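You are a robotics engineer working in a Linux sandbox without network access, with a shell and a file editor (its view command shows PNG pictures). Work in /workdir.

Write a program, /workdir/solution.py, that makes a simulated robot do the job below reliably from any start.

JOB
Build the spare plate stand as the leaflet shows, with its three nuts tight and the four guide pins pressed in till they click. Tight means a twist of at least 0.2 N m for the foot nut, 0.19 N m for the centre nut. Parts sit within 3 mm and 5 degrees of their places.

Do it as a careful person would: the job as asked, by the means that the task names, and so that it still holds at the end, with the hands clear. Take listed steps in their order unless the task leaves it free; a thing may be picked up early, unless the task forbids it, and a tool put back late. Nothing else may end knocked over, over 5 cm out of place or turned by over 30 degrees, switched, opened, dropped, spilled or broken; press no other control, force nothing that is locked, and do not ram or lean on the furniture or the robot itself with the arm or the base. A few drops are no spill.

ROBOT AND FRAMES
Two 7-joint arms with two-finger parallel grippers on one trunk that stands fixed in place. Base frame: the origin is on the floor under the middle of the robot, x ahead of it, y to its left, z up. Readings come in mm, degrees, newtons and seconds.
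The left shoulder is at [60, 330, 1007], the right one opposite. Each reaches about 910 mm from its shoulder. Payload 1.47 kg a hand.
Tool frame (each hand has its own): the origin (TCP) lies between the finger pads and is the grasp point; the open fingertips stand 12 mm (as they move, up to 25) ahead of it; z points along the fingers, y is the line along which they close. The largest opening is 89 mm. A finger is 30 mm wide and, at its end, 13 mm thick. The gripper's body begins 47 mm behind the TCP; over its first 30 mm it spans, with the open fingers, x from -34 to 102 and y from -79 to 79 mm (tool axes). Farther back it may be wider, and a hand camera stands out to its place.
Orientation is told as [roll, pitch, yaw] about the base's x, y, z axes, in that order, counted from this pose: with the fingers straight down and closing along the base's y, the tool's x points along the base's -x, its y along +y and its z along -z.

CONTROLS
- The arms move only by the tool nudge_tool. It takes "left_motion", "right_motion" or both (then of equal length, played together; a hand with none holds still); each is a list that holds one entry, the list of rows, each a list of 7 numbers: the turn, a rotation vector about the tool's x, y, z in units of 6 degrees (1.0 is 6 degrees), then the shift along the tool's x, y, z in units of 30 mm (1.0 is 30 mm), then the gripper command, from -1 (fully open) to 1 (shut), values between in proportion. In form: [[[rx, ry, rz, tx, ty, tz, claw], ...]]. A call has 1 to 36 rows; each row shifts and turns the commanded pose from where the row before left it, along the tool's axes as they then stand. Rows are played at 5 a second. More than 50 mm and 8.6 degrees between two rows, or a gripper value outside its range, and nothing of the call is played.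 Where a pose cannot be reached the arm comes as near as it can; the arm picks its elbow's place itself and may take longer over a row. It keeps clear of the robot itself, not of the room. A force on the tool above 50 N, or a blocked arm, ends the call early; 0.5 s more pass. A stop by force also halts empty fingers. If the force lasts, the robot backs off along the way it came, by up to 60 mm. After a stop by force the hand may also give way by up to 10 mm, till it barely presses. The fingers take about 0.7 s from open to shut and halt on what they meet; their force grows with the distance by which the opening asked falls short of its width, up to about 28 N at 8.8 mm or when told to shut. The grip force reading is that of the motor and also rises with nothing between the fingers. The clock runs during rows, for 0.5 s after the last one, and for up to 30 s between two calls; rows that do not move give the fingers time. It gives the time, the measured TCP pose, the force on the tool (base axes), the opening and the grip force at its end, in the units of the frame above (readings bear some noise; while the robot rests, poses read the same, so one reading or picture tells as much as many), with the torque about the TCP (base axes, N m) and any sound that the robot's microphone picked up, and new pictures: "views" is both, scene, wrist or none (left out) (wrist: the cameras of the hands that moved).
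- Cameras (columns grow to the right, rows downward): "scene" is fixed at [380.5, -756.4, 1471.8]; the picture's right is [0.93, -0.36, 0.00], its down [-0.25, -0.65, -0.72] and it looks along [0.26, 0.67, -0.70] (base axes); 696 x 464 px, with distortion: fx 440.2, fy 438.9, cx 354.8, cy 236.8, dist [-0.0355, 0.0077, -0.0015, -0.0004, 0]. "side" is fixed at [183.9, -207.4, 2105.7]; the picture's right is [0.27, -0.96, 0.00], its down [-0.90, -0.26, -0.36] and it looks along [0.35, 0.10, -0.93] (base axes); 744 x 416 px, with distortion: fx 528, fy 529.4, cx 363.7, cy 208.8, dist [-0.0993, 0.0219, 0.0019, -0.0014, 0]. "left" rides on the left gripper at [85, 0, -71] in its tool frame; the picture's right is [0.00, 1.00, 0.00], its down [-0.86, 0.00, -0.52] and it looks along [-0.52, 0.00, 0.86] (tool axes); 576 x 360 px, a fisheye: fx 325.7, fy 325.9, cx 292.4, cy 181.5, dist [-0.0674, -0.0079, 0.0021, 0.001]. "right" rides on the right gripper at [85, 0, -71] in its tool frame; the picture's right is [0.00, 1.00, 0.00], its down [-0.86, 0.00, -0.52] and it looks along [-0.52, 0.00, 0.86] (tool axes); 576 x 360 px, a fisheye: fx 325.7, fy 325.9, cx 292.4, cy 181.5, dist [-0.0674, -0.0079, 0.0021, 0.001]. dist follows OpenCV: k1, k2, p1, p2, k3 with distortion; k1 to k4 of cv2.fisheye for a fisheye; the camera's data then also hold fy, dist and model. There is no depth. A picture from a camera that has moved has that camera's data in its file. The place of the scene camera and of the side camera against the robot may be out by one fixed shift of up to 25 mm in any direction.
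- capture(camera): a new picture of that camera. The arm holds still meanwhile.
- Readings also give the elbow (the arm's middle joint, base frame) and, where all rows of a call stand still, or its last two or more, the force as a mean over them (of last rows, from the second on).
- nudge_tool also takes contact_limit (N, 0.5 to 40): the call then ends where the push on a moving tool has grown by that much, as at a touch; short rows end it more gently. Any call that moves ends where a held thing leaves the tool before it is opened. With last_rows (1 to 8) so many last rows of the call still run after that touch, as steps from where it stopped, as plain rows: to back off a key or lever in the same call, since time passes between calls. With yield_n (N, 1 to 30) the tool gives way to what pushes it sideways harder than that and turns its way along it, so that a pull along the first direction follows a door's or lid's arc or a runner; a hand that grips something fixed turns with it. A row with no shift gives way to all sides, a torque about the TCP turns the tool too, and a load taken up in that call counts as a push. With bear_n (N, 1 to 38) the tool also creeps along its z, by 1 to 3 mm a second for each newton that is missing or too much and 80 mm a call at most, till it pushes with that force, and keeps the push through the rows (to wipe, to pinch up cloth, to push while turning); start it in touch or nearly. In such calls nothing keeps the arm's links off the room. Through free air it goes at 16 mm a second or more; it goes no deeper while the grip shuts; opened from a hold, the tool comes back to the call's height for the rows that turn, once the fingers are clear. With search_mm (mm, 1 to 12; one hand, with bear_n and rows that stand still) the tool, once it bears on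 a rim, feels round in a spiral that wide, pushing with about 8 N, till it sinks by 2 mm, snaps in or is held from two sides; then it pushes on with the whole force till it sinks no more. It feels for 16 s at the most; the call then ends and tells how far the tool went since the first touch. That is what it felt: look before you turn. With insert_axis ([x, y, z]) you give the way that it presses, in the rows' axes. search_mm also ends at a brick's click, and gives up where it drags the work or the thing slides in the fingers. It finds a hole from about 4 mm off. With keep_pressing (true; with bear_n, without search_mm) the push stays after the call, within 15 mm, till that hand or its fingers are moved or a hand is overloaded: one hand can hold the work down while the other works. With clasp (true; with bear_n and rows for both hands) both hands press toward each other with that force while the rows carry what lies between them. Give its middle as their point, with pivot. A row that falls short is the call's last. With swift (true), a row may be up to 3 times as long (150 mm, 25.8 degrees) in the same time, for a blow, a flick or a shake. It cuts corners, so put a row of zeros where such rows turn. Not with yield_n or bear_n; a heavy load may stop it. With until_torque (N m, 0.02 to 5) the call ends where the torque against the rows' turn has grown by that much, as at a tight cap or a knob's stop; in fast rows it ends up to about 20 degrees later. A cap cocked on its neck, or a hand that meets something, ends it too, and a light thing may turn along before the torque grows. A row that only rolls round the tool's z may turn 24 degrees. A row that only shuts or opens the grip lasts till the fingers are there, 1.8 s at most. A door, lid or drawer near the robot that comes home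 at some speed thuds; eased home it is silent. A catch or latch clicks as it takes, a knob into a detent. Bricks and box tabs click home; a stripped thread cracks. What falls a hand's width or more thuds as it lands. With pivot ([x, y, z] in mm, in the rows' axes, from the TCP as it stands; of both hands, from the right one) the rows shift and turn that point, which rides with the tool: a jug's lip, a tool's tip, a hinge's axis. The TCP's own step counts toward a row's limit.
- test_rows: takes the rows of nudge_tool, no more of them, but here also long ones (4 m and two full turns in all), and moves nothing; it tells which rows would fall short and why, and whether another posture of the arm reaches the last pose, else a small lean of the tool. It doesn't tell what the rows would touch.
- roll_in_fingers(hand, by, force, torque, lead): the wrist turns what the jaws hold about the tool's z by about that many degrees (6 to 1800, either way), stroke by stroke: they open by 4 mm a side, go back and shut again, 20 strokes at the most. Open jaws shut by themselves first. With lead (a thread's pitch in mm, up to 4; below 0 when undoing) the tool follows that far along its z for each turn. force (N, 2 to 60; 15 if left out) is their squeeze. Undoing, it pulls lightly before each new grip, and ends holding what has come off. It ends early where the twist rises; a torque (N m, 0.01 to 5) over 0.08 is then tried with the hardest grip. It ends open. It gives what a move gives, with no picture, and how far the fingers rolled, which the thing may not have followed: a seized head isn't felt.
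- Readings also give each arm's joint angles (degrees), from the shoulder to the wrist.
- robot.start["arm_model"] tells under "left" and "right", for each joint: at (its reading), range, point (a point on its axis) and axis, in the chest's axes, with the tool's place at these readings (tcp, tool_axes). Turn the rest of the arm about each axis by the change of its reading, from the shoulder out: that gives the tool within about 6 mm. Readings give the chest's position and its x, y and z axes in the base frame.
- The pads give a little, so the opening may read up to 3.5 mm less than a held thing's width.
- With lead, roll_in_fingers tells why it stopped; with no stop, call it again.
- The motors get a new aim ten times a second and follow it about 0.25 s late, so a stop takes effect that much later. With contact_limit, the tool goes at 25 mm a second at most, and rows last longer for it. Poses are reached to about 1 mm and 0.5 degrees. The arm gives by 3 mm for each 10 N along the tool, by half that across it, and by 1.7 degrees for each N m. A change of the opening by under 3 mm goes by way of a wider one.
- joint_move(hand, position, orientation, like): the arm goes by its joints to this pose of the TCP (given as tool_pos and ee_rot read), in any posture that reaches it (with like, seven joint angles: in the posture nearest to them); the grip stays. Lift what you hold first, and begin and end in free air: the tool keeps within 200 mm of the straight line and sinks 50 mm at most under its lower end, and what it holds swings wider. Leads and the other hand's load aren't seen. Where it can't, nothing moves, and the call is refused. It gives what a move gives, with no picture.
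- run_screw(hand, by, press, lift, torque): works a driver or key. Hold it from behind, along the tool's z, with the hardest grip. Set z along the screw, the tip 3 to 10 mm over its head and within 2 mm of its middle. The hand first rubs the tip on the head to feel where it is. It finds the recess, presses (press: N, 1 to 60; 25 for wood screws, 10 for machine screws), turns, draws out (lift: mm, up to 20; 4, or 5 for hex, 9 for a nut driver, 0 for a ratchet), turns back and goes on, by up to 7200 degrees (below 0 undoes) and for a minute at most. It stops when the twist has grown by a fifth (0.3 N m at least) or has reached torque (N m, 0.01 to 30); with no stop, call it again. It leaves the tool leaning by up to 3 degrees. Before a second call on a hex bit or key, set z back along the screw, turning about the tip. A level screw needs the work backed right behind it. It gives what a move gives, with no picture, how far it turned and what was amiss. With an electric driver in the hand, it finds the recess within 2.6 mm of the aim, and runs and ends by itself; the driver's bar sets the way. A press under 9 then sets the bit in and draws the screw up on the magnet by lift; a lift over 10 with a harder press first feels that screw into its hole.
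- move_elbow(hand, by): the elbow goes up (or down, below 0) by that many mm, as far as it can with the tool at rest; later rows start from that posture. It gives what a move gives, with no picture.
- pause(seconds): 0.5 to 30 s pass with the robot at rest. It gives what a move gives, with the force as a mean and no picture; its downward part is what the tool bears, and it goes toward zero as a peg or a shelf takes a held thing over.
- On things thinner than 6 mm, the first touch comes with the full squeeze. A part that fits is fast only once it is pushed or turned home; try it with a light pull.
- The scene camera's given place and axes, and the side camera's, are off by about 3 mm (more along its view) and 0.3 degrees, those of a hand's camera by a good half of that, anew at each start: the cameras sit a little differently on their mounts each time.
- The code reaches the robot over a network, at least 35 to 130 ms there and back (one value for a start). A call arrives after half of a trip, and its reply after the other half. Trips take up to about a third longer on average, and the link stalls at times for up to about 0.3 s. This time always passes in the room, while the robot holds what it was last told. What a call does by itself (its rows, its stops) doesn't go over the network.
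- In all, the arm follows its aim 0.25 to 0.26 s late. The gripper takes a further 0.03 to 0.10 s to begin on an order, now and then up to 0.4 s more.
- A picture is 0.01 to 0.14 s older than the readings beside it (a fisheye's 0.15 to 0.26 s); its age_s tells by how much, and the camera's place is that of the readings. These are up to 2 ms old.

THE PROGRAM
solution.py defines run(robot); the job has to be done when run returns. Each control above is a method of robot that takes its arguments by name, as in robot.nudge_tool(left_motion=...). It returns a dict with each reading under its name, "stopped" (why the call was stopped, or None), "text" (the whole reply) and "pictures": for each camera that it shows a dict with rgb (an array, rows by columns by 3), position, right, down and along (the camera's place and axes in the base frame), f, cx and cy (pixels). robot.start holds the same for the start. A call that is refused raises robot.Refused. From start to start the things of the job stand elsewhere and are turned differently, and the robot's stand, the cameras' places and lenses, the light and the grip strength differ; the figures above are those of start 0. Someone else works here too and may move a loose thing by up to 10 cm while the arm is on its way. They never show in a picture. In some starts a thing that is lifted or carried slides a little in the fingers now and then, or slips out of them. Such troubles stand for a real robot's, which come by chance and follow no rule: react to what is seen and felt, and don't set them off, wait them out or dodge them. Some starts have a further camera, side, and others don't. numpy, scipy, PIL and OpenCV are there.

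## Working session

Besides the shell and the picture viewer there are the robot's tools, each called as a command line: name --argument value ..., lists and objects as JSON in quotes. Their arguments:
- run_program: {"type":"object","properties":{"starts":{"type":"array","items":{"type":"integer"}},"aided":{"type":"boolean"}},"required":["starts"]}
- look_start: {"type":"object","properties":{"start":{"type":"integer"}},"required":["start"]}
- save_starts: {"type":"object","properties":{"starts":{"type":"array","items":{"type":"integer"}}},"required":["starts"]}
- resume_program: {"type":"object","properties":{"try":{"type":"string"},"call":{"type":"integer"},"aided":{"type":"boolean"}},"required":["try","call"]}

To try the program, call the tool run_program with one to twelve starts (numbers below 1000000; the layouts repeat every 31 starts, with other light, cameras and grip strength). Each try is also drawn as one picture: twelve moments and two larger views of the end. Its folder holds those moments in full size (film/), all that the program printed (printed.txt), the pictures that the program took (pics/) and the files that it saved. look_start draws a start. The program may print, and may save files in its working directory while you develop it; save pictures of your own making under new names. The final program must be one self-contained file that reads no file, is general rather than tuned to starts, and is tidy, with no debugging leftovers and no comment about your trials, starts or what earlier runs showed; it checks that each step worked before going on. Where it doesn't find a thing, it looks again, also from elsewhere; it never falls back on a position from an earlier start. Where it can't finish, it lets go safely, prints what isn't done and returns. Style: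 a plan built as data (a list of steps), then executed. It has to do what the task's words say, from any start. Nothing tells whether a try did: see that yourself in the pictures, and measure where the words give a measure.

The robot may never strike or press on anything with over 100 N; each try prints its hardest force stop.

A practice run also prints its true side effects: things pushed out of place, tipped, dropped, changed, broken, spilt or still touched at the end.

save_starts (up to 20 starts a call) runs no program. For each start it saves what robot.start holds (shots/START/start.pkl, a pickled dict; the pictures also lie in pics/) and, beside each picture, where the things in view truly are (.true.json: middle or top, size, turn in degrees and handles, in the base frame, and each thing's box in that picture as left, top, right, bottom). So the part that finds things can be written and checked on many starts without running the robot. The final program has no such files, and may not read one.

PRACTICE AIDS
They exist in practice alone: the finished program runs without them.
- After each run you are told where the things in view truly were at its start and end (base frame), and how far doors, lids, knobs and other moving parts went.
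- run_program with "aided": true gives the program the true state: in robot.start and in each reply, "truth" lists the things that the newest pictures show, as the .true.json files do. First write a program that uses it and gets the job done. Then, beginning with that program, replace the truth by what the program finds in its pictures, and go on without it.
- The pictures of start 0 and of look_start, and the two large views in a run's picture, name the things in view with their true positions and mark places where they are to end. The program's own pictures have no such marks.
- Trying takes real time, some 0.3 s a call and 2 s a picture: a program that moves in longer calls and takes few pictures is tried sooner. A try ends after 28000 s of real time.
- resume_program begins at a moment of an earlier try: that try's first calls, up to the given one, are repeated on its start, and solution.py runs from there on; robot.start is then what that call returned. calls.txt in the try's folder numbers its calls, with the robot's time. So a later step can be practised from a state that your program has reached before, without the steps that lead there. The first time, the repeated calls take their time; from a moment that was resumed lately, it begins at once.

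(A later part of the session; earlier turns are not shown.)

```bash
cd /workdir && sed -n '/STEP 3/,$p' runs/014_start14/trace.txt | cut -c1-230 | head -110
```

```text
STEP 3 call 72 t 124 real 179 put on a foot nut
  [72 124] plan fit right foot nut [ 598.67 -306.1   740.      0.      0.      0.  ] lean -18.0 cost 4.57 goal [530.38   3.28 759.  ] cpu 0.41
73 129.4 nudge l20  [400.7, 450.7, 1082.5] [0.2, 0.2, 179.7] F[0.2, -1.0, -0.3] T[-0.01, 0.02, -0.03] w88.8 0.0  
74 132.9 nudge r14  [598.7, -304.5, 829.4] [0.0, -17.9, -150.1] F[-0.7, -0.4, -0.6] T[0.02, -0.01, 0.0] w39.6 0.0  
75 134.0 pause r {'seconds': 0.5} [598.9, -304.8, 829.9] [0.1, -17.8, -150.1] F[0.3, -0.5, 0.6] T[-0.01, 0.02, 0.02] w39.6 0.0  
  [76 134] fit approach fit foot nut [ 599.23 -306.11  740.      0.      0.      0.  ] change [ 0.57 -0.01  0.    0.    0.    0.  ] sup 0.92
77 136.0 nudge r2 {'contact_limit': 8} [601.6, -304.4, 800.6] [0.1, -17.9, -150.1] F[-0.6, 0.6, 0.2] T[-0.02, -0.01, 0.01] w39.6 0.1  
78 137.6 nudge r2 {'contact_limit': 8} [601.4, -305.1, 774.7] [-0.3, -18.1, -150.0] F[-0.3, 0.1, -0.6] T[0.06, 0.01, 0.0] w39.6 0.0  
79 138.4 nudge r1  [600.9, -304.5, 771.1] [0.0, -18.4, -150.1] F[0.2, -0.5, 0.8] T[0.02, 0.0, -0.01] w39.6 0.1  
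80 139.5 nudge r1  [600.9, -304.7, 772.3] [0.1, -18.4, -149.6] F[-0.6, 0.8, 2.3] T[-0.01, 0.01, 0.0] w27.1 28.5  
81 140.6 pause r {'seconds': 0.5} [600.9, -304.7, 772.3] [0.1, -18.4, -149.6] F[-0.4, 0.8, 2.4] T[0.0, 0.02, -0.04] w27.1 28.1  
  [82 141] load foot nut [ 599.12 -306.02  739.4    -0.02   -0.07    0.47] change [ 0.83 -0.07  2.    0.03  0.45 -0.05] sup 1.0 mid [ 599.11 -306.02  747.4 ] ([599.0, -306.0, 748.0], 14.0, 0)
83 142.2 nudge r3  [601.3, -305.4, 796.7] [0.1, -18.4, -149.7] F[1.3, 0.3, -0.4] T[0.01, -0.01, -0.03] w27.1 27.7  
84 147.9 nudge r24  [532.7, 5.2, 828.0] [0.6, -18.4, -90.6] F[-1.1, 0.2, -1.0] T[-0.01, 0.0, 0.01] w27.1 27.8  
85 149.0 pause r {'seconds': 0.5} [532.7, 5.5, 828.5] [0.6, -18.4, -90.6] F[-0.2, 0.2, -0.1] T[-0.01, 0.04, 0.01] w27.1 27.9  
  [86 149] load foot nut [533.38   3.5  795.44  -0.08  -1.09  59.57] change [ 0.58  0.08 -0.03 -0.06  0.86  0.08] sup 0.91 mid [533.29   3.37 803.44] ([533.0, 3.0, 804.0], 74.0, 0)
87 150.2 nudge r1  [529.6, 6.0, 815.7] [-0.2, -19.1, -89.9] F[0.8, 0.5, -0.4] T[0.0, -0.02, 0.0] w27.1 27.9  
88 151.3 pause r {'seconds': 0.5} [529.5, 5.6, 815.3] [-0.2, -19.1, -89.9] F[0.6, 0.8, 0.5] T[-0.04, 0.03, -0.01] w27.1 27.6  
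  [89 151] load foot nut [529.92   3.49 782.98   0.22  -0.25  59.96] change [ 0.04  0.16 -0.78 -0.06  0.12  0.07] sup 0.91 mid [529.93   3.45 790.98] ([529.0, 2.0, 791.0], 74.0, 1)
90 152.5 nudge r1  [530.7, 5.2, 811.1] [-0.4, -19.6, -89.8] F[0.2, 0.0, 0.3] T[0.01, 0.01, 0.02] w27.1 28.1  
91 153.3 nudge r1  [529.5, 5.9, 811.1] [-0.4, -19.6, -89.8] F[0.4, 0.8, -0.7] T[0.03, 0.03, 0.02] w27.1 27.3  
92 154.1 nudge r1  [529.6, 5.8, 810.6] [0.3, -19.3, -90.0] F[0.1, 0.6, -0.8] T[0.02, 0.03, -0.02] w27.1 27.7  
  [92 154] error [-0.09  0.3  19.29]
93 155.2 nudge r1 {'contact_limit': 8} [530.1, 6.1, 798.9] [-0.2, -19.1, -90.4] F[0.2, 0.9, -0.2] T[0.02, 0.01, -0.01] w27.1 28.3  
  [93 155] height 7.58
94 155.9 nudge r1 {'contact_limit': 10} [530.1, 6.4, 797.1] [-0.2, -19.1, -90.4] F[-1.4, -0.8, 4.6] T[0.03, 0.01, -0.03] w27.1 27.8  
  [94 156] height 5.78
95 157.3 nudge r1  [530.1, 6.3, 797.1] [-0.2, -19.1, -90.4] F[0.4, -0.6, 0.4] T[-0.04, -0.03, 0.0] w40.4 0.0  
96 158.4 nudge r2  [529.2, 6.2, 829.2] [-0.2, -19.5, -90.3] F[-0.4, -0.5, 0.1] T[0.02, 0.01, 0.0] w40.4 0.1  
97 159.5 pause r {'seconds': 0.5} [529.1, 6.2, 829.0] [-0.2, -19.5, -90.3] F[-0.4, -0.6, -0.4] T[-0.02, -0.01, 0.01] w40.4 0.0  
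  [98 160] fit carry_out set_in foot nut [530.23   3.88 764.88   0.    -0.    59.89] change [-0.15  0.59 -0.12  0.    0.    0.  ] sup 0.89
STEP 4 call 98 t 160 real 218 tighten a foot nut
99 161.9 nudge r6  [529.5, 5.7, 822.1] [-0.1, -25.0, -54.5] F[-0.4, 0.5, 0.4] T[-0.01, -0.03, -0.03] w40.4 0.1  
100 163.6 nudge r2 {'contact_limit': 8} [528.2, 7.2, 794.8] [-0.1, -25.0, -54.6] F[0.0, -0.3, 0.4] T[-0.01, 0.02, -0.02] w40.4 0.1  
101 166.7 nudge r11 {'until_torque': 0.3} [531.7, 5.6, 796.8] [0.3, -24.8, -125.3] F[4.2, -0.4, 0.3] T[-0.01, -0.08, 0.05] w27.5 27.7  
102 168.7 nudge r5 {'swift': True} [526.5, 6.6, 795.9] [-0.2, -24.8, -54.0] F[-0.5, -0.2, 0.0] T[-0.02, 0.01, 0.04] w39.4 0.0  
103 171.8 nudge r11 {'until_torque': 0.3} [532.0, 6.1, 796.2] [-0.3, -25.0, -124.8] F[-2.3, -1.7, -0.3] T[0.0, -0.02, 0.04] w27.6 27.6  
104 173.7 nudge r5 {'swift': True} [529.4, 5.9, 796.5] [0.2, -25.1, -54.5] F[-0.2, -0.4, 0.1] T[0.06, 0.02, 0.02] w39.9 0.1  
105 176.8 nudge r11 {'until_torque': 0.3} [532.5, 6.7, 795.9] [0.1, -25.2, -125.2] F[1.2, -4.2, 3.6] T[-0.03, 0.03, 0.03] w27.2 27.8  
106 179.4 nudge r5 {'swift': True} [526.8, 7.2, 796.2] [-0.1, -25.0, -54.3] F[-0.4, 0.5, 0.2] T[0.01, 0.01, 0.02] w39.1 0.0  
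107 182.5 nudge r11 {'until_torque': 0.3} [531.8, 5.8, 794.6] [-0.1, -25.1, -124.9] F[-1.3, -1.8, 0.7] T[-0.02, 0.0, 0.01] w27.4 28.2  
108 184.3 nudge r5 {'swift': True} [527.9, 6.8, 796.4] [0.2, -25.1, -54.3] F[-0.2, -0.2, 0.0] T[0.05, -0.03, -0.01] w39.2 0.1  
109 187.3 nudge r11 {'until_torque': 0.3} [531.8, 5.5, 795.2] [-0.2, -25.4, -124.8] F[-5.4, -3.2, 0.8] T[-0.11, 0.02, 0.01] w27.8 27.5  
110 189.5 nudge r5 {'swift': True} [529.2, 6.2, 796.3] [0.8, -25.0, -55.0] F[-0.2, 0.2, -0.6] T[0.02, 0.01, -0.05] w39.9 0.1  
111 192.6 nudge r11 {'until_torque': 0.3} [532.8, 7.1, 795.5] [-0.1, -25.2, -125.1] F[1.7, -2.1, 2.3] T[-0.07, -0.07, 0.01] w27.8 28.4  
112 195.0 nudge r5 {'swift': True} [525.5, 5.9, 793.8] [0.2, -25.1, -54.6] F[0.0, -0.4, 0.1] T[-0.04, -0.01, 0.02] w39.6 0.1  
113 198.1 nudge r11 {'until_torque': 0.3} [532.0, 6.0, 795.5] [-0.3, -25.4, -124.3] F[-3.2, -2.6, 1.9] T[-0.09, 0.21, -0.01] w27.0 27.9  
114 200.3 nudge r5 {'swift': True} [528.7, 8.1, 795.4] [0.1, -24.9, -54.6] F[-0.3, 0.4, -0.1] T[0.01, 0.01, 0.0] w40.5 0.1  
115 203.3 nudge r11 {'until_torque': 0.3} [531.5, 5.3, 795.1] [0.0, -25.2, -125.0] F[-4.9, -4.1, 1.6] T[-0.03, 0.19, 0.01] w27.8 27.8  
116 205.6 nudge r5 {'swift': True} [527.9, 6.7, 793.7] [0.5, -24.8, -54.9] F[-0.5, 0.3, 0.6] T[0.01, -0.02, 0.01] w40.2 0.1  
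117 208.8 nudge r11 {'until_torque': 0.3} [531.7, 5.7, 794.9] [-0.1, -25.3, -124.6] F[-3.7, -1.0, 0.9] T[0.07, 0.2, 0.05] w28.0 28.5  
118 210.6 nudge r5 {'swift': True} [530.2, 6.7, 795.2] [0.1, -25.0, -54.8] F[-0.1, -1.0, -0.1] T[0.04, -0.03, 0.03] w40.0 0.1  
119 214.0 nudge r11 {'until_torque': 0.3} [532.7, 6.9, 793.9] [0.1, -25.0, -125.0] F[3.2, -2.3, -0.3] T[0.09, 0.05, -0.03] w27.1 27.8  
120 215.9 nudge r5 {'swift': True} [526.6, 6.5, 794.3] [0.0, -25.1, -54.5] F[-0.5, 0.0, 0.0] T[0.02, -0.02, 0.0] w40.6 0.1  
121 219.1 nudge r11 {'until_torque': 0.3} [532.1, 6.0, 794.7] [-0.3, -25.3, -124.6] F[-3.7, -2.1, 0.5] T[-0.01, 0.05, -0.01] w27.6 28.0  
122 221.0 nudge r5 {'swift': True} [527.7, 6.6, 793.8] [0.7, -25.0, -54.8] F[0.0, -0.6, 0.6] T[0.02, -0.04, -0.02] w40.0 0.1  
123 224.1 nudge r11 {'until_torque': 0.3} [532.1, 6.1, 795.3] [-0.2, -25.5, -125.0] F[-0.3, -3.3, 0.7] T[-0.01, 0.04, 0.0] w28.2 27.8  
124 225.9 nudge r5 {'swift': True} [527.5, 6.3, 793.3] [0.2, -25.2, -54.5] F[0.4, -0.2, 0.1] T[0.02, 0.01, -0.02] w40.0 0.1  
125 229.0 nudge r11 {'until_torque': 0.3} [531.9, 5.7, 794.5] [-0.2, -25.1, -124.5] F[-4.5, -1.2, 1.6] T[-0.1, 0.16, 0.03] w27.0 27.5  
126 232.1 nudge r5 {'swift': True} [530.2, 6.9, 793.4] [0.6, -24.9, -55.0] F[-0.2, -0.2, 0.6] T[-0.01, -0.02, 0.0] w40.2 0.0  
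127 235.9 nudge r11 {'until_torque': 0.3} [532.2, 6.4, 792.9] [0.1, -25.3, -124.8] F[1.4, -3.6, 0.1] T[0.07, 0.07, -0.01] w27.6 27.9  
128 237.7 nudge r5 {'swift': True} [527.2, 7.0, 794.4] [0.0, -24.7, -54.5] F[0.1, 0.5, 0.4] T[0.02, 0.02, 0.03] w39.6 0.0  
129 241.5 nudge r11 {'until_torque': 0.3} [532.1, 6.8, 793.7] [0.0, -25.2, -124.8] F[0.0, 1.3, 0.2] T[0.0, 0.0, 0.01] w28.0 27.9  
130 243.2 nudge r5 {'swift': True} [526.6, 5.8, 794.2] [0.4, -25.1, -54.7] F[-0.1, -0.9, -0.6] T[0.04, -0.08, 0.02] w39.9 0.1  
131 246.2 nudge r11 {'until_torque': 0.3} [532.1, 5.9, 792.9] [-0.3, -25.5, -124.9] F[-2.5, -1.4, 0.4] T[0.02, 0.14, 0.0] w27.1 28.2  
132 248.7 nudge r5 {'swift': True} [529.0, 7.4, 792.8] [0.6, -25.3, -54.9] F[0.6, -0.3, -0.2] T[-0.01, -0.04, 0.0] w40.4 0.1  
133 251.7 nudge r11 {'until_torque': 0.3} [532.0, 5.8, 793.7] [-0.4, -25.4, -124.3] F[-2.6, -0.8, 0.6] T[0.0, -0.07, -0.01] w27.2 28.0  
134 253.5 nudge r5 {'swift': True} [527.1, 7.1, 792.8] [0.4, -25.2, -54.6] F[0.0, -0.4, -0.4] T[0.06, -0.05, 0.03] w39.6 0.1  
135 256.4 nudge r11 {'until_torque': 0.3} [531.6, 5.4, 792.8] [-0.5, -25.6, -124.7] F[-5.6, -4.2, 2.3] T[-0.01, 0.26, 0.0] w28.0 28.1  
136 258.6 nudge r5 {'swift': True} [529.8, 7.1, 792.3] [1.0, -24.9, -55.0] F[-0.6, 0.2, 0.1] T[-0.01, 0.01, 0.01] w39.9 0.1  
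137 261.7 nudge r11 {'until_torque': 0.3} [531.8, 5.8, 793.6] [-0.2, -25.5, -125.1] F[-0.8, -2.5, -0.1] T[0.04, 0.07, 0.04] w27.2 28.0  
138 263.5 nudge r5 {'swift': True} [528.0, 6.8, 792.3] [0.0, -25.1, -54.3] F[0.4, -0.3, -1.2] T[0.01, -0.01, 0.02] w40.3 0.1  
139 266.9 nudge r11 {'until_torque': 0.3} [531.5, 5.8, 792.5] [0.0, -25.0, -125.0] F[-2.8, 0.5, -0.6] T[-0.04, 0.13, -0.02] w27.4 27.6  
140 268.6 nudge r5 {'swift': True} [528.6, 7.4, 792.6] [0.4, -24.9, -54.5] F[-1.1, 0.7, -0.1] T[-0.02, -0.04, -0.03] w39.6 0.1  
141 271.7 nudge r11 {'until_torque': 0.3} [531.4, 5.2, 792.2] [-0.1, -25.3, -124.8] F[-3.7, -1.5, 1.4] T[0.02, 0.12, 0.04] w28.0 28.2  
142 273.9 nudge r5 {'swift': True} [528.3, 8.2, 792.6] [0.3, -25.0, -54.7] F[0.0, 0.8, -0.4] T[0.0, -0.03, 0.02] w39.7 0.0  
143 276.9 nudge r11 {'until_torque': 0.3} [531.3, 5.2, 792.4] [-0.2, -25.3, -124.8] F[-2.8, -2.7, 0.9] T[0.15, 0.21, 0.04] w27.0 28.0  
144 278.6 nudge r5 {'swift': True} [528.6, 6.1, 791.7] [0.1, -25.3, -54.3] F[-0.2, -0.7, -0.4] T[0.0, -0.05, 0.0] w40.4 0.0  
145 281.6 nudge r11 {'until_torque': 0.3} [531.6, 5.6, 792.4] [-0.4, -25.2, -124.9] F[-6.4, -3.3, 3.9] T[-0.17, 0.06, -0.02] w27.1 28.1  
146 284.1 nudge r5 {'swift': True} [529.1, 7.0, 791.8] [0.7, -25.1, -54.8] F[0.4, -0.2, 0.7] T[-0.01, 0.02, 0.01] w40.3 0.1  
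147 287.2 nudge r11 {'until_torque': 0.3} [531.7, 5.7, 791.8] [-0.3, -25.4, -124.9] F[-2.0, -5.7, 2.5] T[-0.11, 0.08, 0.0] w28.1 28.4  
148 289.6 nudge r5 {'swift': True} [528.7, 7.3, 791.0] [0.4, -25.0, -54.7] F[-0.2, -0.5, 0.1] T[0.02, -0.01, 0.03] w39.8 0.1  
149 293.4 nudge r11 {'until_torque': 0.3} [531.8, 6.1, 791.3] [0.0, -24.9, -124.6] F[0.9, 1.3, -1.9] T[-0.02, -0.02, 0.01] w27.5 27.7  
150 295.9 nudge r5 {'swift': True} [528.8, 6.8, 792.3] [-0.3, -25.1, -54.9] F[-0.7, 0.3, -0.6] T[0.02, -0.01, 0.01] w39.4 0.0  
151 298.9 nudge r11 {'until_torque': 0.3} [532.1, 6.7, 790.8] [0.1, -24.8, -124.6] F[3.2, 0.4, -0.2] T[0.02, 0.06, 0.04] w27.0 27.5  
152 300.7 nudge r5 {'swift': True} [526.7, 6.1, 791.8] [-0.2, -25.0, -54.3] F[-0.5, -0.5, 0.0] T[0.02, -0.01, 0.06] w40.3 0.1  
153 303.8 nudge r11 {'until_torque': 0.3} [531.9, 6.4, 791.3] [-0.1, -25.1, -124.9] F[-3.8, -1.7, 0.6] T[0.02, 0.16, -0.02] w28.5 28.0  
154 306.8 nudge r5 {'swift': True} [529.5, 6.3, 791.6] [0.2, -24.8, -54.9] F[0.9, 0.2, -0.8] T[0.05, 0.0, -0.01] w39.8 0.1  
155 309.9 nudge r11 {'until_torque': 0.3} [531.8, 6.4, 790.5] [0.0, -25.2, -124.5] F[0.6, 1.0, -0.3] T[0.01, 0.04, -0.01] w27.6 27.7  
156 311.9 nudge r5 {'swift': True} [527.6, 6.7, 791.4] [0.2, -24.9, -54.9] F[-0.8, 0.0, -0.8] T[0.03, 0.0, -0.01] w39.6 0.1  
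157 315.0 nudge r11 {'until_torque': 0.3} [531.8, 6.5, 790.2] [0.0, -25.2, -124.7] F[1.0, 1.5, -0.3] T[0.04, 0.2, -0.03] w27.0 28.3  
158 316.8 nudge r5 {'swift': True} [526.9, 6.8, 791.1] [0.0, -25.5, -54.3] F[-1.2, 0.2, 0.4] T[-0.02, -0.04, 0.04] w40.3 0.1  
159 319.8 nudge r11 {'until_torque': 0.3} [530.6, 4.2, 790.2] [-0.3, -25.6, -125.0] F[-6.8, -6.1, 2.1] T[-0.07, 0.11, 0.04] w27.8 27.6  
160 322.0 nudge r5 {'swift': True} [530.7, 8.6, 790.9] [1.1, -24.9, -54.7] F[0.4, 0.0, 0.2] T[0.01, -0.02, 0.0] w39.9 0.0  
161 325.3 nudge r11 {'until_torque': 0.3} [531.7, 5.6, 790.4] [-0.4, -25.5, -124.8] F[-3.1, -2.6, 0.7] T[0.03, 0.15, 0.02] w27.4 27.9  
162 327.9 nudge r5 {'swift': True} [528.3, 6.7, 789.7] [0.4, -25.1, -55.0] F[-0.4, 0.5, -0.3] T[-0.03, -0.04, 0.0] w39.8 0.0  
163 331.0 nudge r11 {'until_torque': 0.3} [532.4, 7.3, 791.1] [-0.1, -25.1, -124.3] F[0.6, -0.2, -0.3] T[0.04, 0.01, 0.2] w27.9 27.9  
164 332.9 nudge r5 {'swift': True} [527.8, 5.5, 789.2] [0.0, -24.8, -54.7] F[0.1, 0.5, 0.5] T[-0.05, -0.06, 0.0] w40.1 0.1  
165 336.1 nudge r11 {'until_torque': 0.3} [532.2, 7.1, 791.5] [0.0, -24.7, -124.7] F[2.1, -0.2, 0.4] T[0.01, 0.06, 0.14] w28.1 27.5  
166 337.9 nudge r5 {'swift': True} [527.7, 6.6, 789.4] [0.0, -25.1, -54.7] F[0.3, 0.4, 0.9] T[0.02, -0.03, 0.02] w40.1 0.1  
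167 340.9 nudge r11 {'until_torque': 0.3} [531.9, 6.3, 791.3] [0.0, -25.1, -124.4] F[-0.4, 0.0, 2.3] T[-0.02, 0.06, 0.16] w28.0 27.7  
168 342.8 nudge r5 {'swift': True} [527.5, 6.3, 789.2] [0.1, -25.0, -55.0] F[-0.1, 0.0, 0.4] T[0.0, 0.02, 0.01] w40.2 0.0  
169 345.8 nudge r11 {'until_torque': 0.3} [532.3, 7.0, 790.5] [0.1, -25.2, -124.7] F[0.5, 0.2, 0.2] T[0.05, 0.09, 0.14] w27.8 27.5  
170 347.6 nudge r5 {'swift': True} [527.8, 5.7, 790.5] [0.0, -24.9, -54.8] F[-0.6, 0.1, 0.0] T[-0.02, -0.02, 0.0] w39.9 0.2  
171 350.7 nudge r11 {'until_torque': 0.3} [532.3, 7.3, 790.8] [-0.2, -25.2, -124.7] F[-2.7, 0.8, 0.2] T[-0.04, 0.08, 0.21] w28.0 28.2  
172 352.5 nudge r5 {'swift': True} [528.4, 6.2, 789.4] [0.1, -25.4, -54.5] F[-0.1, -0.3, 0.0] T[0.0, -0.02, -0.03] w39.7 0.0  
173 355.9 nudge r11 {'until_torque': 0.3} [532.6, 7.0, 790.7] [-0.5, -24.7, -124.4] F[-2.4, -0.6, 3.2] T[-0.02, 0.07, 0.18] w27.9 27.7  
174 357.6 nudge r5 {'swift': True} [528.1, 5.2, 790.2] [0.1, -25.1, -54.8] F[0.2, -0.5, 0.0] T[0.0, 0.0, 0.0] w40.0 0.1  
175 360.8 nudge r11 {'until_torque': 0.3} [531.9, 6.9, 790.6] [0.0, -25.1, -124.7] F[-0.7, -1.0, 3.6] T[0.05, 0.03, 0.14] w28.0 28.0  
176 362.6 nudge r5 {'swift': True} [528.3, 5.5, 789.9] [0.0, -25.1, -54.9] F[0.8, -0.8, 0.3] T[0.04, 0.05, -0.01] w39.7 0.1  
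```

```bash
cd /workdir && awk '$1>=255' runs/014_start14/trace.txt | grep -v "^STEP\|^  \[[0-9][0-9] " | cut -c1-200 | tail -42; ls runs/014_start14; cat runs/014_start14/*.txt | grep -i -n "nut" | head -0
```

```text
276 585.3 nudge r1  [530.7, 5.9, 790.9] [0.2, -25.2, -69.5] F[0.7, 0.1, 0.0] T[0.0, -0.01, 0.01] w39.7 0.0  
277 586.4 pause r {'seconds': 0.5} [530.7, 6.1, 790.8] [0.2, -25.1, -69.5] F[0.2, -0.8, 0.5] T[0.0, 0.01, 0.0] w39.7 0.1  
  [277 586] torque -0.0 -69.5 [ 0.2 -0.8  0.5]
278 587.1 nudge r1  [530.7, 5.7, 790.9] [0.3, -25.1, -71.4] F[0.2, 1.1, 0.2] T[0.02, -0.02, 0.0] w39.7 0.0  
279 588.2 pause r {'seconds': 0.5} [530.5, 5.6, 790.9] [0.2, -25.1, -71.3] F[0.8, -0.5, -0.4] T[-0.04, 0.02, -0.02] w39.7 0.0  
  [279 588] torque -0.02 -71.3 [ 0.8 -0.5 -0.4]
280 588.9 nudge r1  [530.5, 5.6, 790.9] [0.2, -25.1, -73.2] F[0.7, -0.1, 0.2] T[-0.02, -0.02, 0.0] w39.7 0.1  
281 590.0 pause r {'seconds': 0.5} [530.6, 5.7, 791.0] [0.3, -25.1, -73.2] F[-1.2, 0.7, -0.1] T[-0.03, -0.02, 0.01] w39.7 0.1  
  [281 590] torque 0.01 -73.2 [-1.2  0.7 -0.1]
282 590.8 nudge r1  [531.4, 5.9, 791.4] [0.3, -25.1, -75.5] F[-0.7, 0.3, 0.2] T[-0.03, -0.06, -0.01] w39.7 0.1  
283 591.8 pause r {'seconds': 0.5} [531.1, 5.7, 791.1] [0.3, -25.1, -75.5] F[-0.7, 0.3, 0.4] T[0.01, -0.01, 0.01] w39.7 0.0  
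  [283 592] torque 0.01 -75.5 [-0.7  0.3  0.4]
284 592.6 nudge r1  [531.2, 5.8, 791.2] [0.3, -25.1, -75.5] F[-0.4, -0.4, 1.4] T[0.02, -0.01, -0.01] w39.7 0.2  
285 593.6 nudge r2  [531.8, 5.5, 820.6] [0.3, -25.1, -75.5] F[-0.1, 0.6, -0.7] T[0.01, -0.02, 0.0] w39.7 0.1  
  [285 594] plan fit left foot nut [791.72 196.26 740.     0.     0.     0.  ] lean -25.0 cost 6.59 goal [ 530.08 -152.72  759.  ] cpu 0.2
286 599.0 nudge r23  [399.4, -448.9, 1081.3] [0.1, -0.1, -180.0] F[-0.5, -0.4, -0.4] T[-0.04, -0.01, 0.03] w88.9 0.1  
287 604.4 nudge l24  [792.0, 202.0, 830.4] [0.2, -24.8, -59.9] F[-0.1, 0.5, 1.0] T[0.04, 0.01, 0.0] w39.6 0.0  
288 605.4 pause l {'seconds': 0.5} [791.7, 202.1, 829.7] [0.2, -24.8, -59.9] F[0.2, -0.7, -0.1] T[-0.01, -0.01, 0.0] w39.6 0.1  
  [289 605] plan fit left foot nut [813.97 274.49 740.     0.     0.     0.  ] lean -25.0 cost 6.74 goal [ 530.08 -152.72  759.  ] cpu 0.21
290 607.5 nudge l4  [811.9, 277.7, 831.9] [-0.3, -24.9, -44.6] F[-1.1, 0.4, 0.1] T[-0.02, -0.01, -0.02] w39.6 0.0  
291 608.6 pause l {'seconds': 0.5} [811.9, 277.6, 831.9] [-0.3, -25.0, -44.6] F[-0.1, -0.2, 0.2] T[-0.02, 0.01, 0.04] w39.6 0.0  
  [292 609] fit approach fit foot nut [813.49 274.72 740.     0.     0.     0.  ] change [-0.48  0.23  0.    0.    0.    0.  ] sup 0.8
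293 610.6 nudge l3 {'contact_limit': 8} [810.7, 276.4, 800.2] [0.1, -24.8, -45.1] F[0.0, 0.9, -0.8] T[-0.03, 0.06, 0.01] w39.6 0.0  
294 612.2 nudge l2 {'contact_limit': 8} [811.1, 277.2, 776.2] [0.3, -25.2, -45.2] F[-0.1, -0.5, 0.1] T[-0.03, -0.02, -0.02] w39.6 0.0  
295 613.0 nudge l1  [810.3, 277.5, 771.7] [-0.5, -25.0, -44.9] F[0.0, 0.6, 0.7] T[0.01, 0.02, -0.01] w39.6 0.0  
296 614.1 nudge l1  [810.3, 277.6, 771.5] [-0.5, -25.0, -44.9] F[-0.1, 0.6, -0.3] T[0.02, 0.0, 0.02] w27.4 28.0  
297 615.2 pause l {'seconds': 0.5} [810.3, 277.6, 771.5] [-0.5, -25.0, -44.9] F[0.6, 0.7, 0.5] T[-0.02, -0.01, 0.0] w27.4 28.3  
  [298 615] load foot nut [813.12 274.84 740.37   0.02   0.45  -0.19] change [-0.43  0.29 -0.04 -0.1   0.33  0.13] sup 0.98 mid [813.18 274.84 748.37] ([813.0, 275.0, 748.0], -86.0, 0)
299 616.9 nudge l3  [810.2, 276.8, 797.2] [-0.5, -25.0, -44.9] F[-0.1, -0.4, -0.9] T[-0.01, 0.03, -0.03] w27.4 28.2  
put on a foot nut: there is no clear path
<run_path>.Trouble: there is no clear path
During handling of the above exception, another exception occurred:
Traceback (most recent call last):
  File "solution.py", line 1378, in run
  File "solution.py", line 1278, in run
    job.recover()
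    ~~~~~~~~~~~^^
  File "solution.py", line 1189, in recover
    raise RuntimeError("holding")
RuntimeError: holding
END call 299 t 617 real 760 cpu 32
calls.txt
film
film.png
pics
printed.txt
solution.py
states.pkl
trace.txt
views.pkl
```

```bash
cd /workdir && sed -n '/STEP 3/,$p' runs/014_start15/trace.txt | grep -v swift | cut -c1-220 | awk 'NR<32 || NR>88' | head -75
```

```text
STEP 3 call 70 t 129 real 186 put on a foot nut
  [70 129] plan fit right foot nut [773.2  -76.74 740.     0.     0.     0.  ] lean -18.0 cost 5.61 goal [579.9    3.13 759.  ] cpu 0.52
71 135.1 nudge l21  [396.8, 449.5, 1080.0] [0.1, 0.1, -179.6] F[0.6, 0.3, 0.6] T[-0.01, -0.02, 0.01] w89.0 0.0  
72 142.5 nudge r30  [771.5, -75.2, 833.3] [0.0, -18.0, -14.9] F[-0.5, 0.6, 0.2] T[0.02, -0.02, 0.02] w39.8 0.1  
73 143.5 pause r {'seconds': 0.5} [771.6, -75.2, 833.1] [-0.1, -18.0, -14.9] F[0.5, 0.2, 0.4] T[0.04, -0.02, -0.01] w39.8 0.1  
  [74 144] fit approach fit foot nut [773.28 -76.72 740.     0.     0.     0.  ] change [0.08 0.02 0.   0.   0.   0.  ] sup 0.88
75 145.7 nudge r3 {'contact_limit': 8} [770.5, -76.9, 798.9] [-0.1, -18.0, -14.9] F[-0.1, -0.1, -0.1] T[0.01, 0.03, -0.02] w39.8 0.2  
76 148.1 nudge r2 {'contact_limit': 8} [770.0, -75.4, 774.6] [-0.1, -18.0, -14.9] F[-0.5, 0.2, 0.3] T[0.01, -0.02, 0.02] w39.8 0.1  
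77 148.8 nudge r1  [770.8, -75.9, 770.7] [0.4, -18.1, -15.1] F[0.3, 0.2, 0.0] T[0.07, -0.03, 0.04] w39.8 0.1  
78 150.1 nudge r1  [770.9, -76.2, 771.2] [0.4, -18.0, -15.1] F[0.1, 0.7, 0.6] T[0.01, 0.01, 0.02] w0.0 21.8  
put on a foot nut: the fingers did not get hold of the foot nut
79 151.1 nudge r2  [770.1, -75.9, 800.8] [0.4, -18.1, -15.1] F[0.7, 0.4, -0.7] T[0.01, -0.01, 0.01] w0.0 21.1  
STEP 3 call 79 t 151 real 201 put on a foot nut
80 157.7 nudge r30  [654.1, -204.7, 1035.3] [0.2, 31.0, -179.8] F[0.7, -1.2, 0.9] T[0.04, -0.02, 0.02] w88.9 0.1  
81 158.8 pause r {'seconds': 0.5} [654.3, -204.6, 1035.2] [0.2, 31.0, -179.9] F[0.0, -0.2, -0.7] T[0.04, -0.01, -0.01] w88.9 0.1  
  [82 159] plan fit left foot nut [752.27 268.36 740.     0.     0.     0.  ] lean -18.0 cost 4.86 goal [579.9    3.13 759.  ] cpu 0.36
83 162.5 nudge r12  [399.4, -450.4, 1080.0] [-0.1, 0.2, 180.0] F[0.4, -0.3, -0.1] T[0.01, -0.01, 0.01] w88.9 0.1  
84 167.7 nudge l22  [750.7, 267.5, 830.2] [0.1, -17.7, -75.2] F[-0.1, -0.4, -0.6] T[-0.01, 0.02, 0.01] w39.5 0.1  
85 168.8 pause l {'seconds': 0.5} [750.7, 267.7, 830.2] [0.1, -17.7, -75.2] F[-0.2, -0.1, 0.2] T[-0.02, -0.02, 0.0] w39.5 0.0  
  [86 169] fit approach fit foot nut [752.13 269.48 740.     0.     0.     0.  ] change [-0.14  1.12  0.    0.    0.    0.  ] sup 0.95
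87 170.8 nudge l2 {'contact_limit': 8} [751.5, 272.3, 799.8] [-0.2, -18.1, -75.1] F[0.8, -0.3, 0.5] T[-0.01, 0.0, 0.0] w39.5 0.1  
88 172.4 nudge l2 {'contact_limit': 8} [750.9, 272.8, 774.6] [-0.1, -18.2, -74.7] F[-0.1, -0.1, 0.8] T[-0.05, 0.0, -0.02] w39.5 0.0  
89 173.2 nudge l1  [752.8, 272.5, 771.1] [0.2, -17.8, -75.3] F[-0.6, 0.5, 0.7] T[-0.01, 0.01, 0.0] w39.5 0.0  
90 174.0 nudge l1  [751.1, 271.7, 771.1] [-0.1, -18.1, -74.7] F[-0.1, 0.9, 0.0] T[-0.03, -0.01, -0.02] w39.5 0.1  
91 175.0 nudge l1  [751.5, 272.2, 771.3] [-0.1, -18.0, -74.8] F[0.2, -0.7, 1.2] T[0.01, -0.02, 0.01] w27.9 28.3  
92 176.1 pause l {'seconds': 0.5} [751.4, 272.2, 771.3] [-0.1, -18.0, -74.8] F[1.0, 0.7, -0.1] T[0.03, 0.03, 0.04] w27.9 28.3  
  [93 176] load foot nut [752.36 269.99 739.25   0.3    0.02   0.05] change [ 0.42  0.41  1.22 -0.11  0.29  0.16] sup 0.98 mid [752.37 269.95 747.25] ([752.0, 269.0, 748.0], 74.0, 0)
94 177.7 nudge l3  [751.9, 271.7, 795.6] [-0.1, -18.0, -74.8] F[-0.6, 0.3, -1.1] T[-0.01, 0.0, 0.0] w27.9 27.8  
95 181.1 nudge l10  [578.7, 7.2, 826.0] [-0.1, -18.2, -89.8] F[-0.6, 0.0, -0.9] T[-0.03, 0.01, 0.02] w27.9 28.3  
96 182.2 pause l {'seconds': 0.5} [578.5, 7.1, 826.0] [-0.1, -18.2, -89.8] F[0.2, -0.4, 0.4] T[-0.03, 0.03, -0.01] w27.9 28.3  
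  [97 182] load foot nut [578.66   4.12 793.82   0.22  -0.   -15.02] change [-0.42 -0.2   0.28  0.02  0.12  0.07] sup 0.93 mid [578.65   4.09 801.82] ([578.0, 4.0, 803.0], 59.0, 0)
  [186 400] torque 37 -0.12 112.0 [-1.1  0.1  1.3]
188 403.2 nudge l10 {'until_torque': 0.3} [577.1, 6.1, 790.8] [-0.1, 38.7, 110.6] F[-1.0, -1.2, 0.7] T[0.08, -0.12, 0.02] w27.1 28.0 stopped in row 5 (left hand): the torque grew by the amount asked; the commanded pose i
189 404.3 pause l {'seconds': 0.5} [577.1, 6.1, 790.8] [0.0, 38.7, 110.7] F[-1.5, -1.0, -0.6] T[-0.06, -0.23, 0.02] w27.1 27.3  
  [189 404] torque 38 0.03 110.7 [-1.5 -1.  -0.6]
191 408.7 nudge l10 {'until_torque': 0.3} [581.1, 9.5, 790.2] [-0.2, 39.0, 57.9] F[-6.3, 1.8, 2.3] T[0.05, 0.07, 0.05] w27.6 27.8  
ons)
                 ~~~~~~~~~~~~~~~~~~~~~^^^^^^^^^^^^^^^^^^^^^^^^^^^^^^^^^^^^^^^^^^^^^^^^^^^^^^^^^^^^^^^^
  File "solution.py", line 1299, in call
    r = getattr(s.r, name)(**k); DEV['calls'] += 1; DEV['t'] = r.get('time', DEV['t']) or DEV['t']
    return self._answer()
           ~~~~~~~~~~~~^^
Refused: row 1 steps farther than a row can; nothing moved

END call 192 t 411 real 497 cpu 32
```

```bash
cd /workdir && awk '$1>=106 && $1<=192' runs/014_start15/trace.txt | grep -v "^STEP\|^  \[[0-9][0-9] " | cut -c1-175 | sed -e 's/{.until_torque.: 0.3}/U/; s/{.swift.: True}/S/' | awk 'NR<14 || NR>58'; tail -5 runs/014_start15/calls.txt | cut -c1-600
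```

```text
106 191.9 pause l {'seconds': 0.5} [579.0, 5.7, 830.9] [-0.2, -18.3, -89.7] F[0.1, -0.7, 0.1] T[0.02, -0.01, -0.02] w40.0 0.1  
108 200.0 nudge l33  [579.5, 7.1, 820.8] [0.4, 39.3, 117.8] F[-0.2, -0.6, 1.0] T[0.05, -0.01, 0.02] w40.0 0.0  
109 201.8 nudge l2 {'contact_limit': 8} [576.2, 8.2, 797.7] [-0.2, 39.0, 117.9] F[1.2, -0.4, -0.4] T[-0.03, 0.0, 0.0] w40.0 0.1  
110 204.5 nudge l10 U [583.2, 8.4, 795.2] [-0.1, 39.3, 57.8] F[2.6, -4.8, -0.4] T[0.0, -0.01, 0.08] w27.8 27.8  
111 208.0 nudge l5 S [577.6, 10.3, 796.1] [-0.2, 38.6, 117.8] F[-0.4, 0.6, 0.3] T[0.03, -0.02, -0.07] w39.9 0.2  
112 210.8 nudge l10 U [583.2, 8.4, 795.3] [-0.3, 39.3, 57.6] F[3.7, -3.7, 0.7] T[0.0, -0.02, 0.04] w27.7 28.1  
113 213.4 nudge l5 S [578.6, 11.3, 794.6] [-0.2, 39.0, 117.8] F[0.9, 0.5, -1.5] T[-0.09, 0.02, -0.03] w40.1 0.1  
114 216.2 nudge l10 U [582.2, 6.7, 797.7] [0.0, 39.0, 57.5] F[1.1, 2.5, 2.9] T[0.06, -0.09, -0.01] w28.1 28.0  
115 218.1 nudge l5 S [576.2, 6.9, 795.5] [0.2, 38.7, 118.0] F[-0.3, -0.6, -0.3] T[0.02, 0.0, 0.03] w40.0 0.0  
116 221.3 nudge l10 U [583.3, 8.9, 796.0] [-0.3, 39.0, 57.6] F[5.3, -3.3, 0.3] T[0.01, 0.01, 0.05] w27.7 27.7  
117 224.2 nudge l5 S [575.8, 8.0, 796.5] [0.1, 39.0, 118.0] F[-0.5, -0.4, 0.7] T[0.04, 0.03, -0.01] w40.2 0.1  
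118 227.0 nudge l10 U [583.2, 8.6, 794.9] [-0.1, 39.2, 57.5] F[-2.4, -4.0, 1.0] T[-0.08, -0.01, 0.01] w28.2 27.8  
119 229.9 nudge l5 S [577.8, 8.5, 795.1] [-0.6, 38.8, 117.9] F[-0.5, 0.4, 0.1] T[0.01, 0.01, -0.01] w39.8 0.0  
165 347.6 nudge l5 S [579.2, 8.5, 791.0] [0.2, 39.1, 118.2] F[0.7, 0.0, 0.1] T[-0.01, -0.03, -0.03] w40.4 0.0  
166 350.7 nudge l10 U [581.5, 8.1, 792.1] [-0.1, 39.0, 57.7] F[-3.5, -0.4, 0.4] T[-0.22, 0.06, 0.05] w26.9 28.5  
167 352.9 nudge l5 S [577.9, 9.3, 791.4] [-0.3, 39.1, 117.7] F[0.0, -0.6, 0.4] T[-0.03, 0.02, -0.04] w40.2 0.0  
168 355.7 nudge l10 U [581.1, 7.7, 791.1] [0.2, 39.1, 57.8] F[-3.3, -0.9, 0.9] T[0.01, -0.05, 0.0] w26.9 27.7  
169 358.3 nudge l5 S [579.8, 10.4, 791.8] [0.0, 39.1, 117.9] F[-0.1, 0.3, 0.2] T[0.0, 0.0, 0.01] w40.3 0.0  
170 361.3 nudge l10 U [580.7, 7.2, 791.2] [0.1, 39.1, 57.6] F[-6.2, -2.1, 3.0] T[0.02, 0.0, 0.02] w26.7 28.1  
171 363.6 nudge l5 S [579.6, 8.9, 790.9] [-0.1, 39.1, 118.0] F[0.4, -0.7, 0.0] T[0.04, -0.04, 0.01] w40.6 0.1  
172 366.4 nudge l10 U [581.7, 8.3, 791.0] [0.4, 38.8, 58.0] F[-5.3, 0.0, 0.8] T[0.05, -0.05, 0.01] w27.0 28.0  
173 369.2 nudge l4 S [577.8, 8.7, 791.5] [-0.2, 38.9, 117.8] F[0.0, -0.2, 0.7] T[0.0, -0.05, -0.01] w40.4 0.0  
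174 372.0 nudge l10 U [581.1, 7.6, 790.2] [0.1, 39.2, 57.8] F[-5.2, 0.6, -0.4] T[0.07, -0.15, -0.01] w27.1 27.8  
175 375.0 nudge l5 S [579.9, 9.0, 790.6] [-0.3, 38.9, 117.8] F[-0.7, 0.1, 0.4] T[0.02, 0.02, -0.02] w40.3 0.1  
176 377.8 nudge l10 U [581.7, 8.3, 790.5] [0.0, 39.5, 57.8] F[-3.5, -2.2, -0.5] T[0.07, 0.17, 0.01] w27.2 28.0  
177 379.7 nudge l5 S [578.6, 8.6, 791.6] [-0.2, 38.9, 117.9] F[-0.2, -0.3, -0.4] T[0.04, 0.04, 0.01] w40.5 0.1  
178 382.5 nudge l10 U [581.2, 7.7, 790.3] [0.1, 39.0, 57.6] F[-5.3, 0.0, 1.1] T[0.14, 0.18, 0.02] w26.7 27.7  
179 384.9 nudge l5 S [579.4, 9.6, 790.0] [-0.2, 39.1, 117.8] F[0.8, 0.0, 0.8] T[0.06, 0.0, 0.02] w40.6 0.1  
180 387.7 nudge l10 U [580.6, 7.4, 791.2] [0.1, 39.0, 57.7] F[-5.1, 1.1, 1.1] T[-0.06, -0.03, 0.04] w27.0 28.3  
181 390.6 nudge l5 S [580.4, 8.6, 791.0] [-0.2, 39.1, 118.1] F[0.4, -0.1, 0.4] T[-0.04, -0.01, 0.02] w40.1 0.0  
182 393.4 nudge l10 U [579.4, 9.6, 789.9] [0.3, 39.3, 79.8] F[-0.6, -0.1, 0.0] T[-0.01, -0.07, -0.05] w27.4 28.0 stopped in row 8 (left hand): the torque g
183 394.5 pause l {'seconds': 0.5} [579.4, 9.6, 789.9] [0.4, 39.2, 80.0] F[0.8, 2.0, 0.2] T[0.06, 0.12, -0.04] w27.4 28.0  
184 396.8 nudge l3 S [577.1, 7.3, 790.7] [0.1, 38.8, 118.0] F[-0.1, 0.8, -0.1] T[-0.02, 0.04, 0.01] w39.6 0.0  
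185 398.6 nudge l10 U [576.1, 8.6, 789.9] [-0.1, 38.9, 112.0] F[-2.5, -1.1, 1.2] T[0.11, -0.18, -0.03] w27.3 28.1 stopped in row 5 (left hand): the torque 
186 399.6 pause l {'seconds': 0.5} [576.1, 8.6, 789.9] [-0.1, 38.9, 112.0] F[-1.1, 0.1, 1.3] T[0.11, 0.03, -0.13] w27.3 27.6  
187 401.6 nudge l2 S [577.5, 9.5, 790.4] [0.0, 39.0, 118.1] F[0.3, 0.4, -0.7] T[-0.05, 0.01, 0.01] w40.3 0.1  
188 403.2 nudge l10 U [577.1, 6.1, 790.8] [-0.1, 38.7, 110.6] F[-1.0, -1.2, 0.7] T[0.08, -0.12, 0.02] w27.1 28.0 stopped in row 5 (left hand): the torque g
189 404.3 pause l {'seconds': 0.5} [577.1, 6.1, 790.8] [0.0, 38.7, 110.7] F[-1.5, -1.0, -0.6] T[-0.06, -0.23, 0.02] w27.1 27.3  
190 405.7 nudge l2 S [578.1, 8.1, 790.5] [0.6, 38.9, 117.7] F[0.0, 0.0, 0.4] T[0.0, -0.01, 0.03] w40.3 0.0  
191 408.7 nudge l10 U [581.1, 9.5, 790.2] [-0.2, 39.0, 57.9] F[-6.3, 1.8, 2.3] T[0.05, 0.07, 0.05] w27.6 27.8  
192 410.8 nudge l4 S [580.4, 7.2, 787.1] [-0.2, 37.5, 101.0] F[0.3, -0.3, 1.0] T[-0.03, -0.03, -0.01] w40.2 0.0 stopped in row 4 (left hand): the force on the to
188 403.2 s nudge_tool
189 404.3 s pause
190 405.7 s nudge_tool
191 408.7 s nudge_tool
192 410.8 s nudge_tool
```

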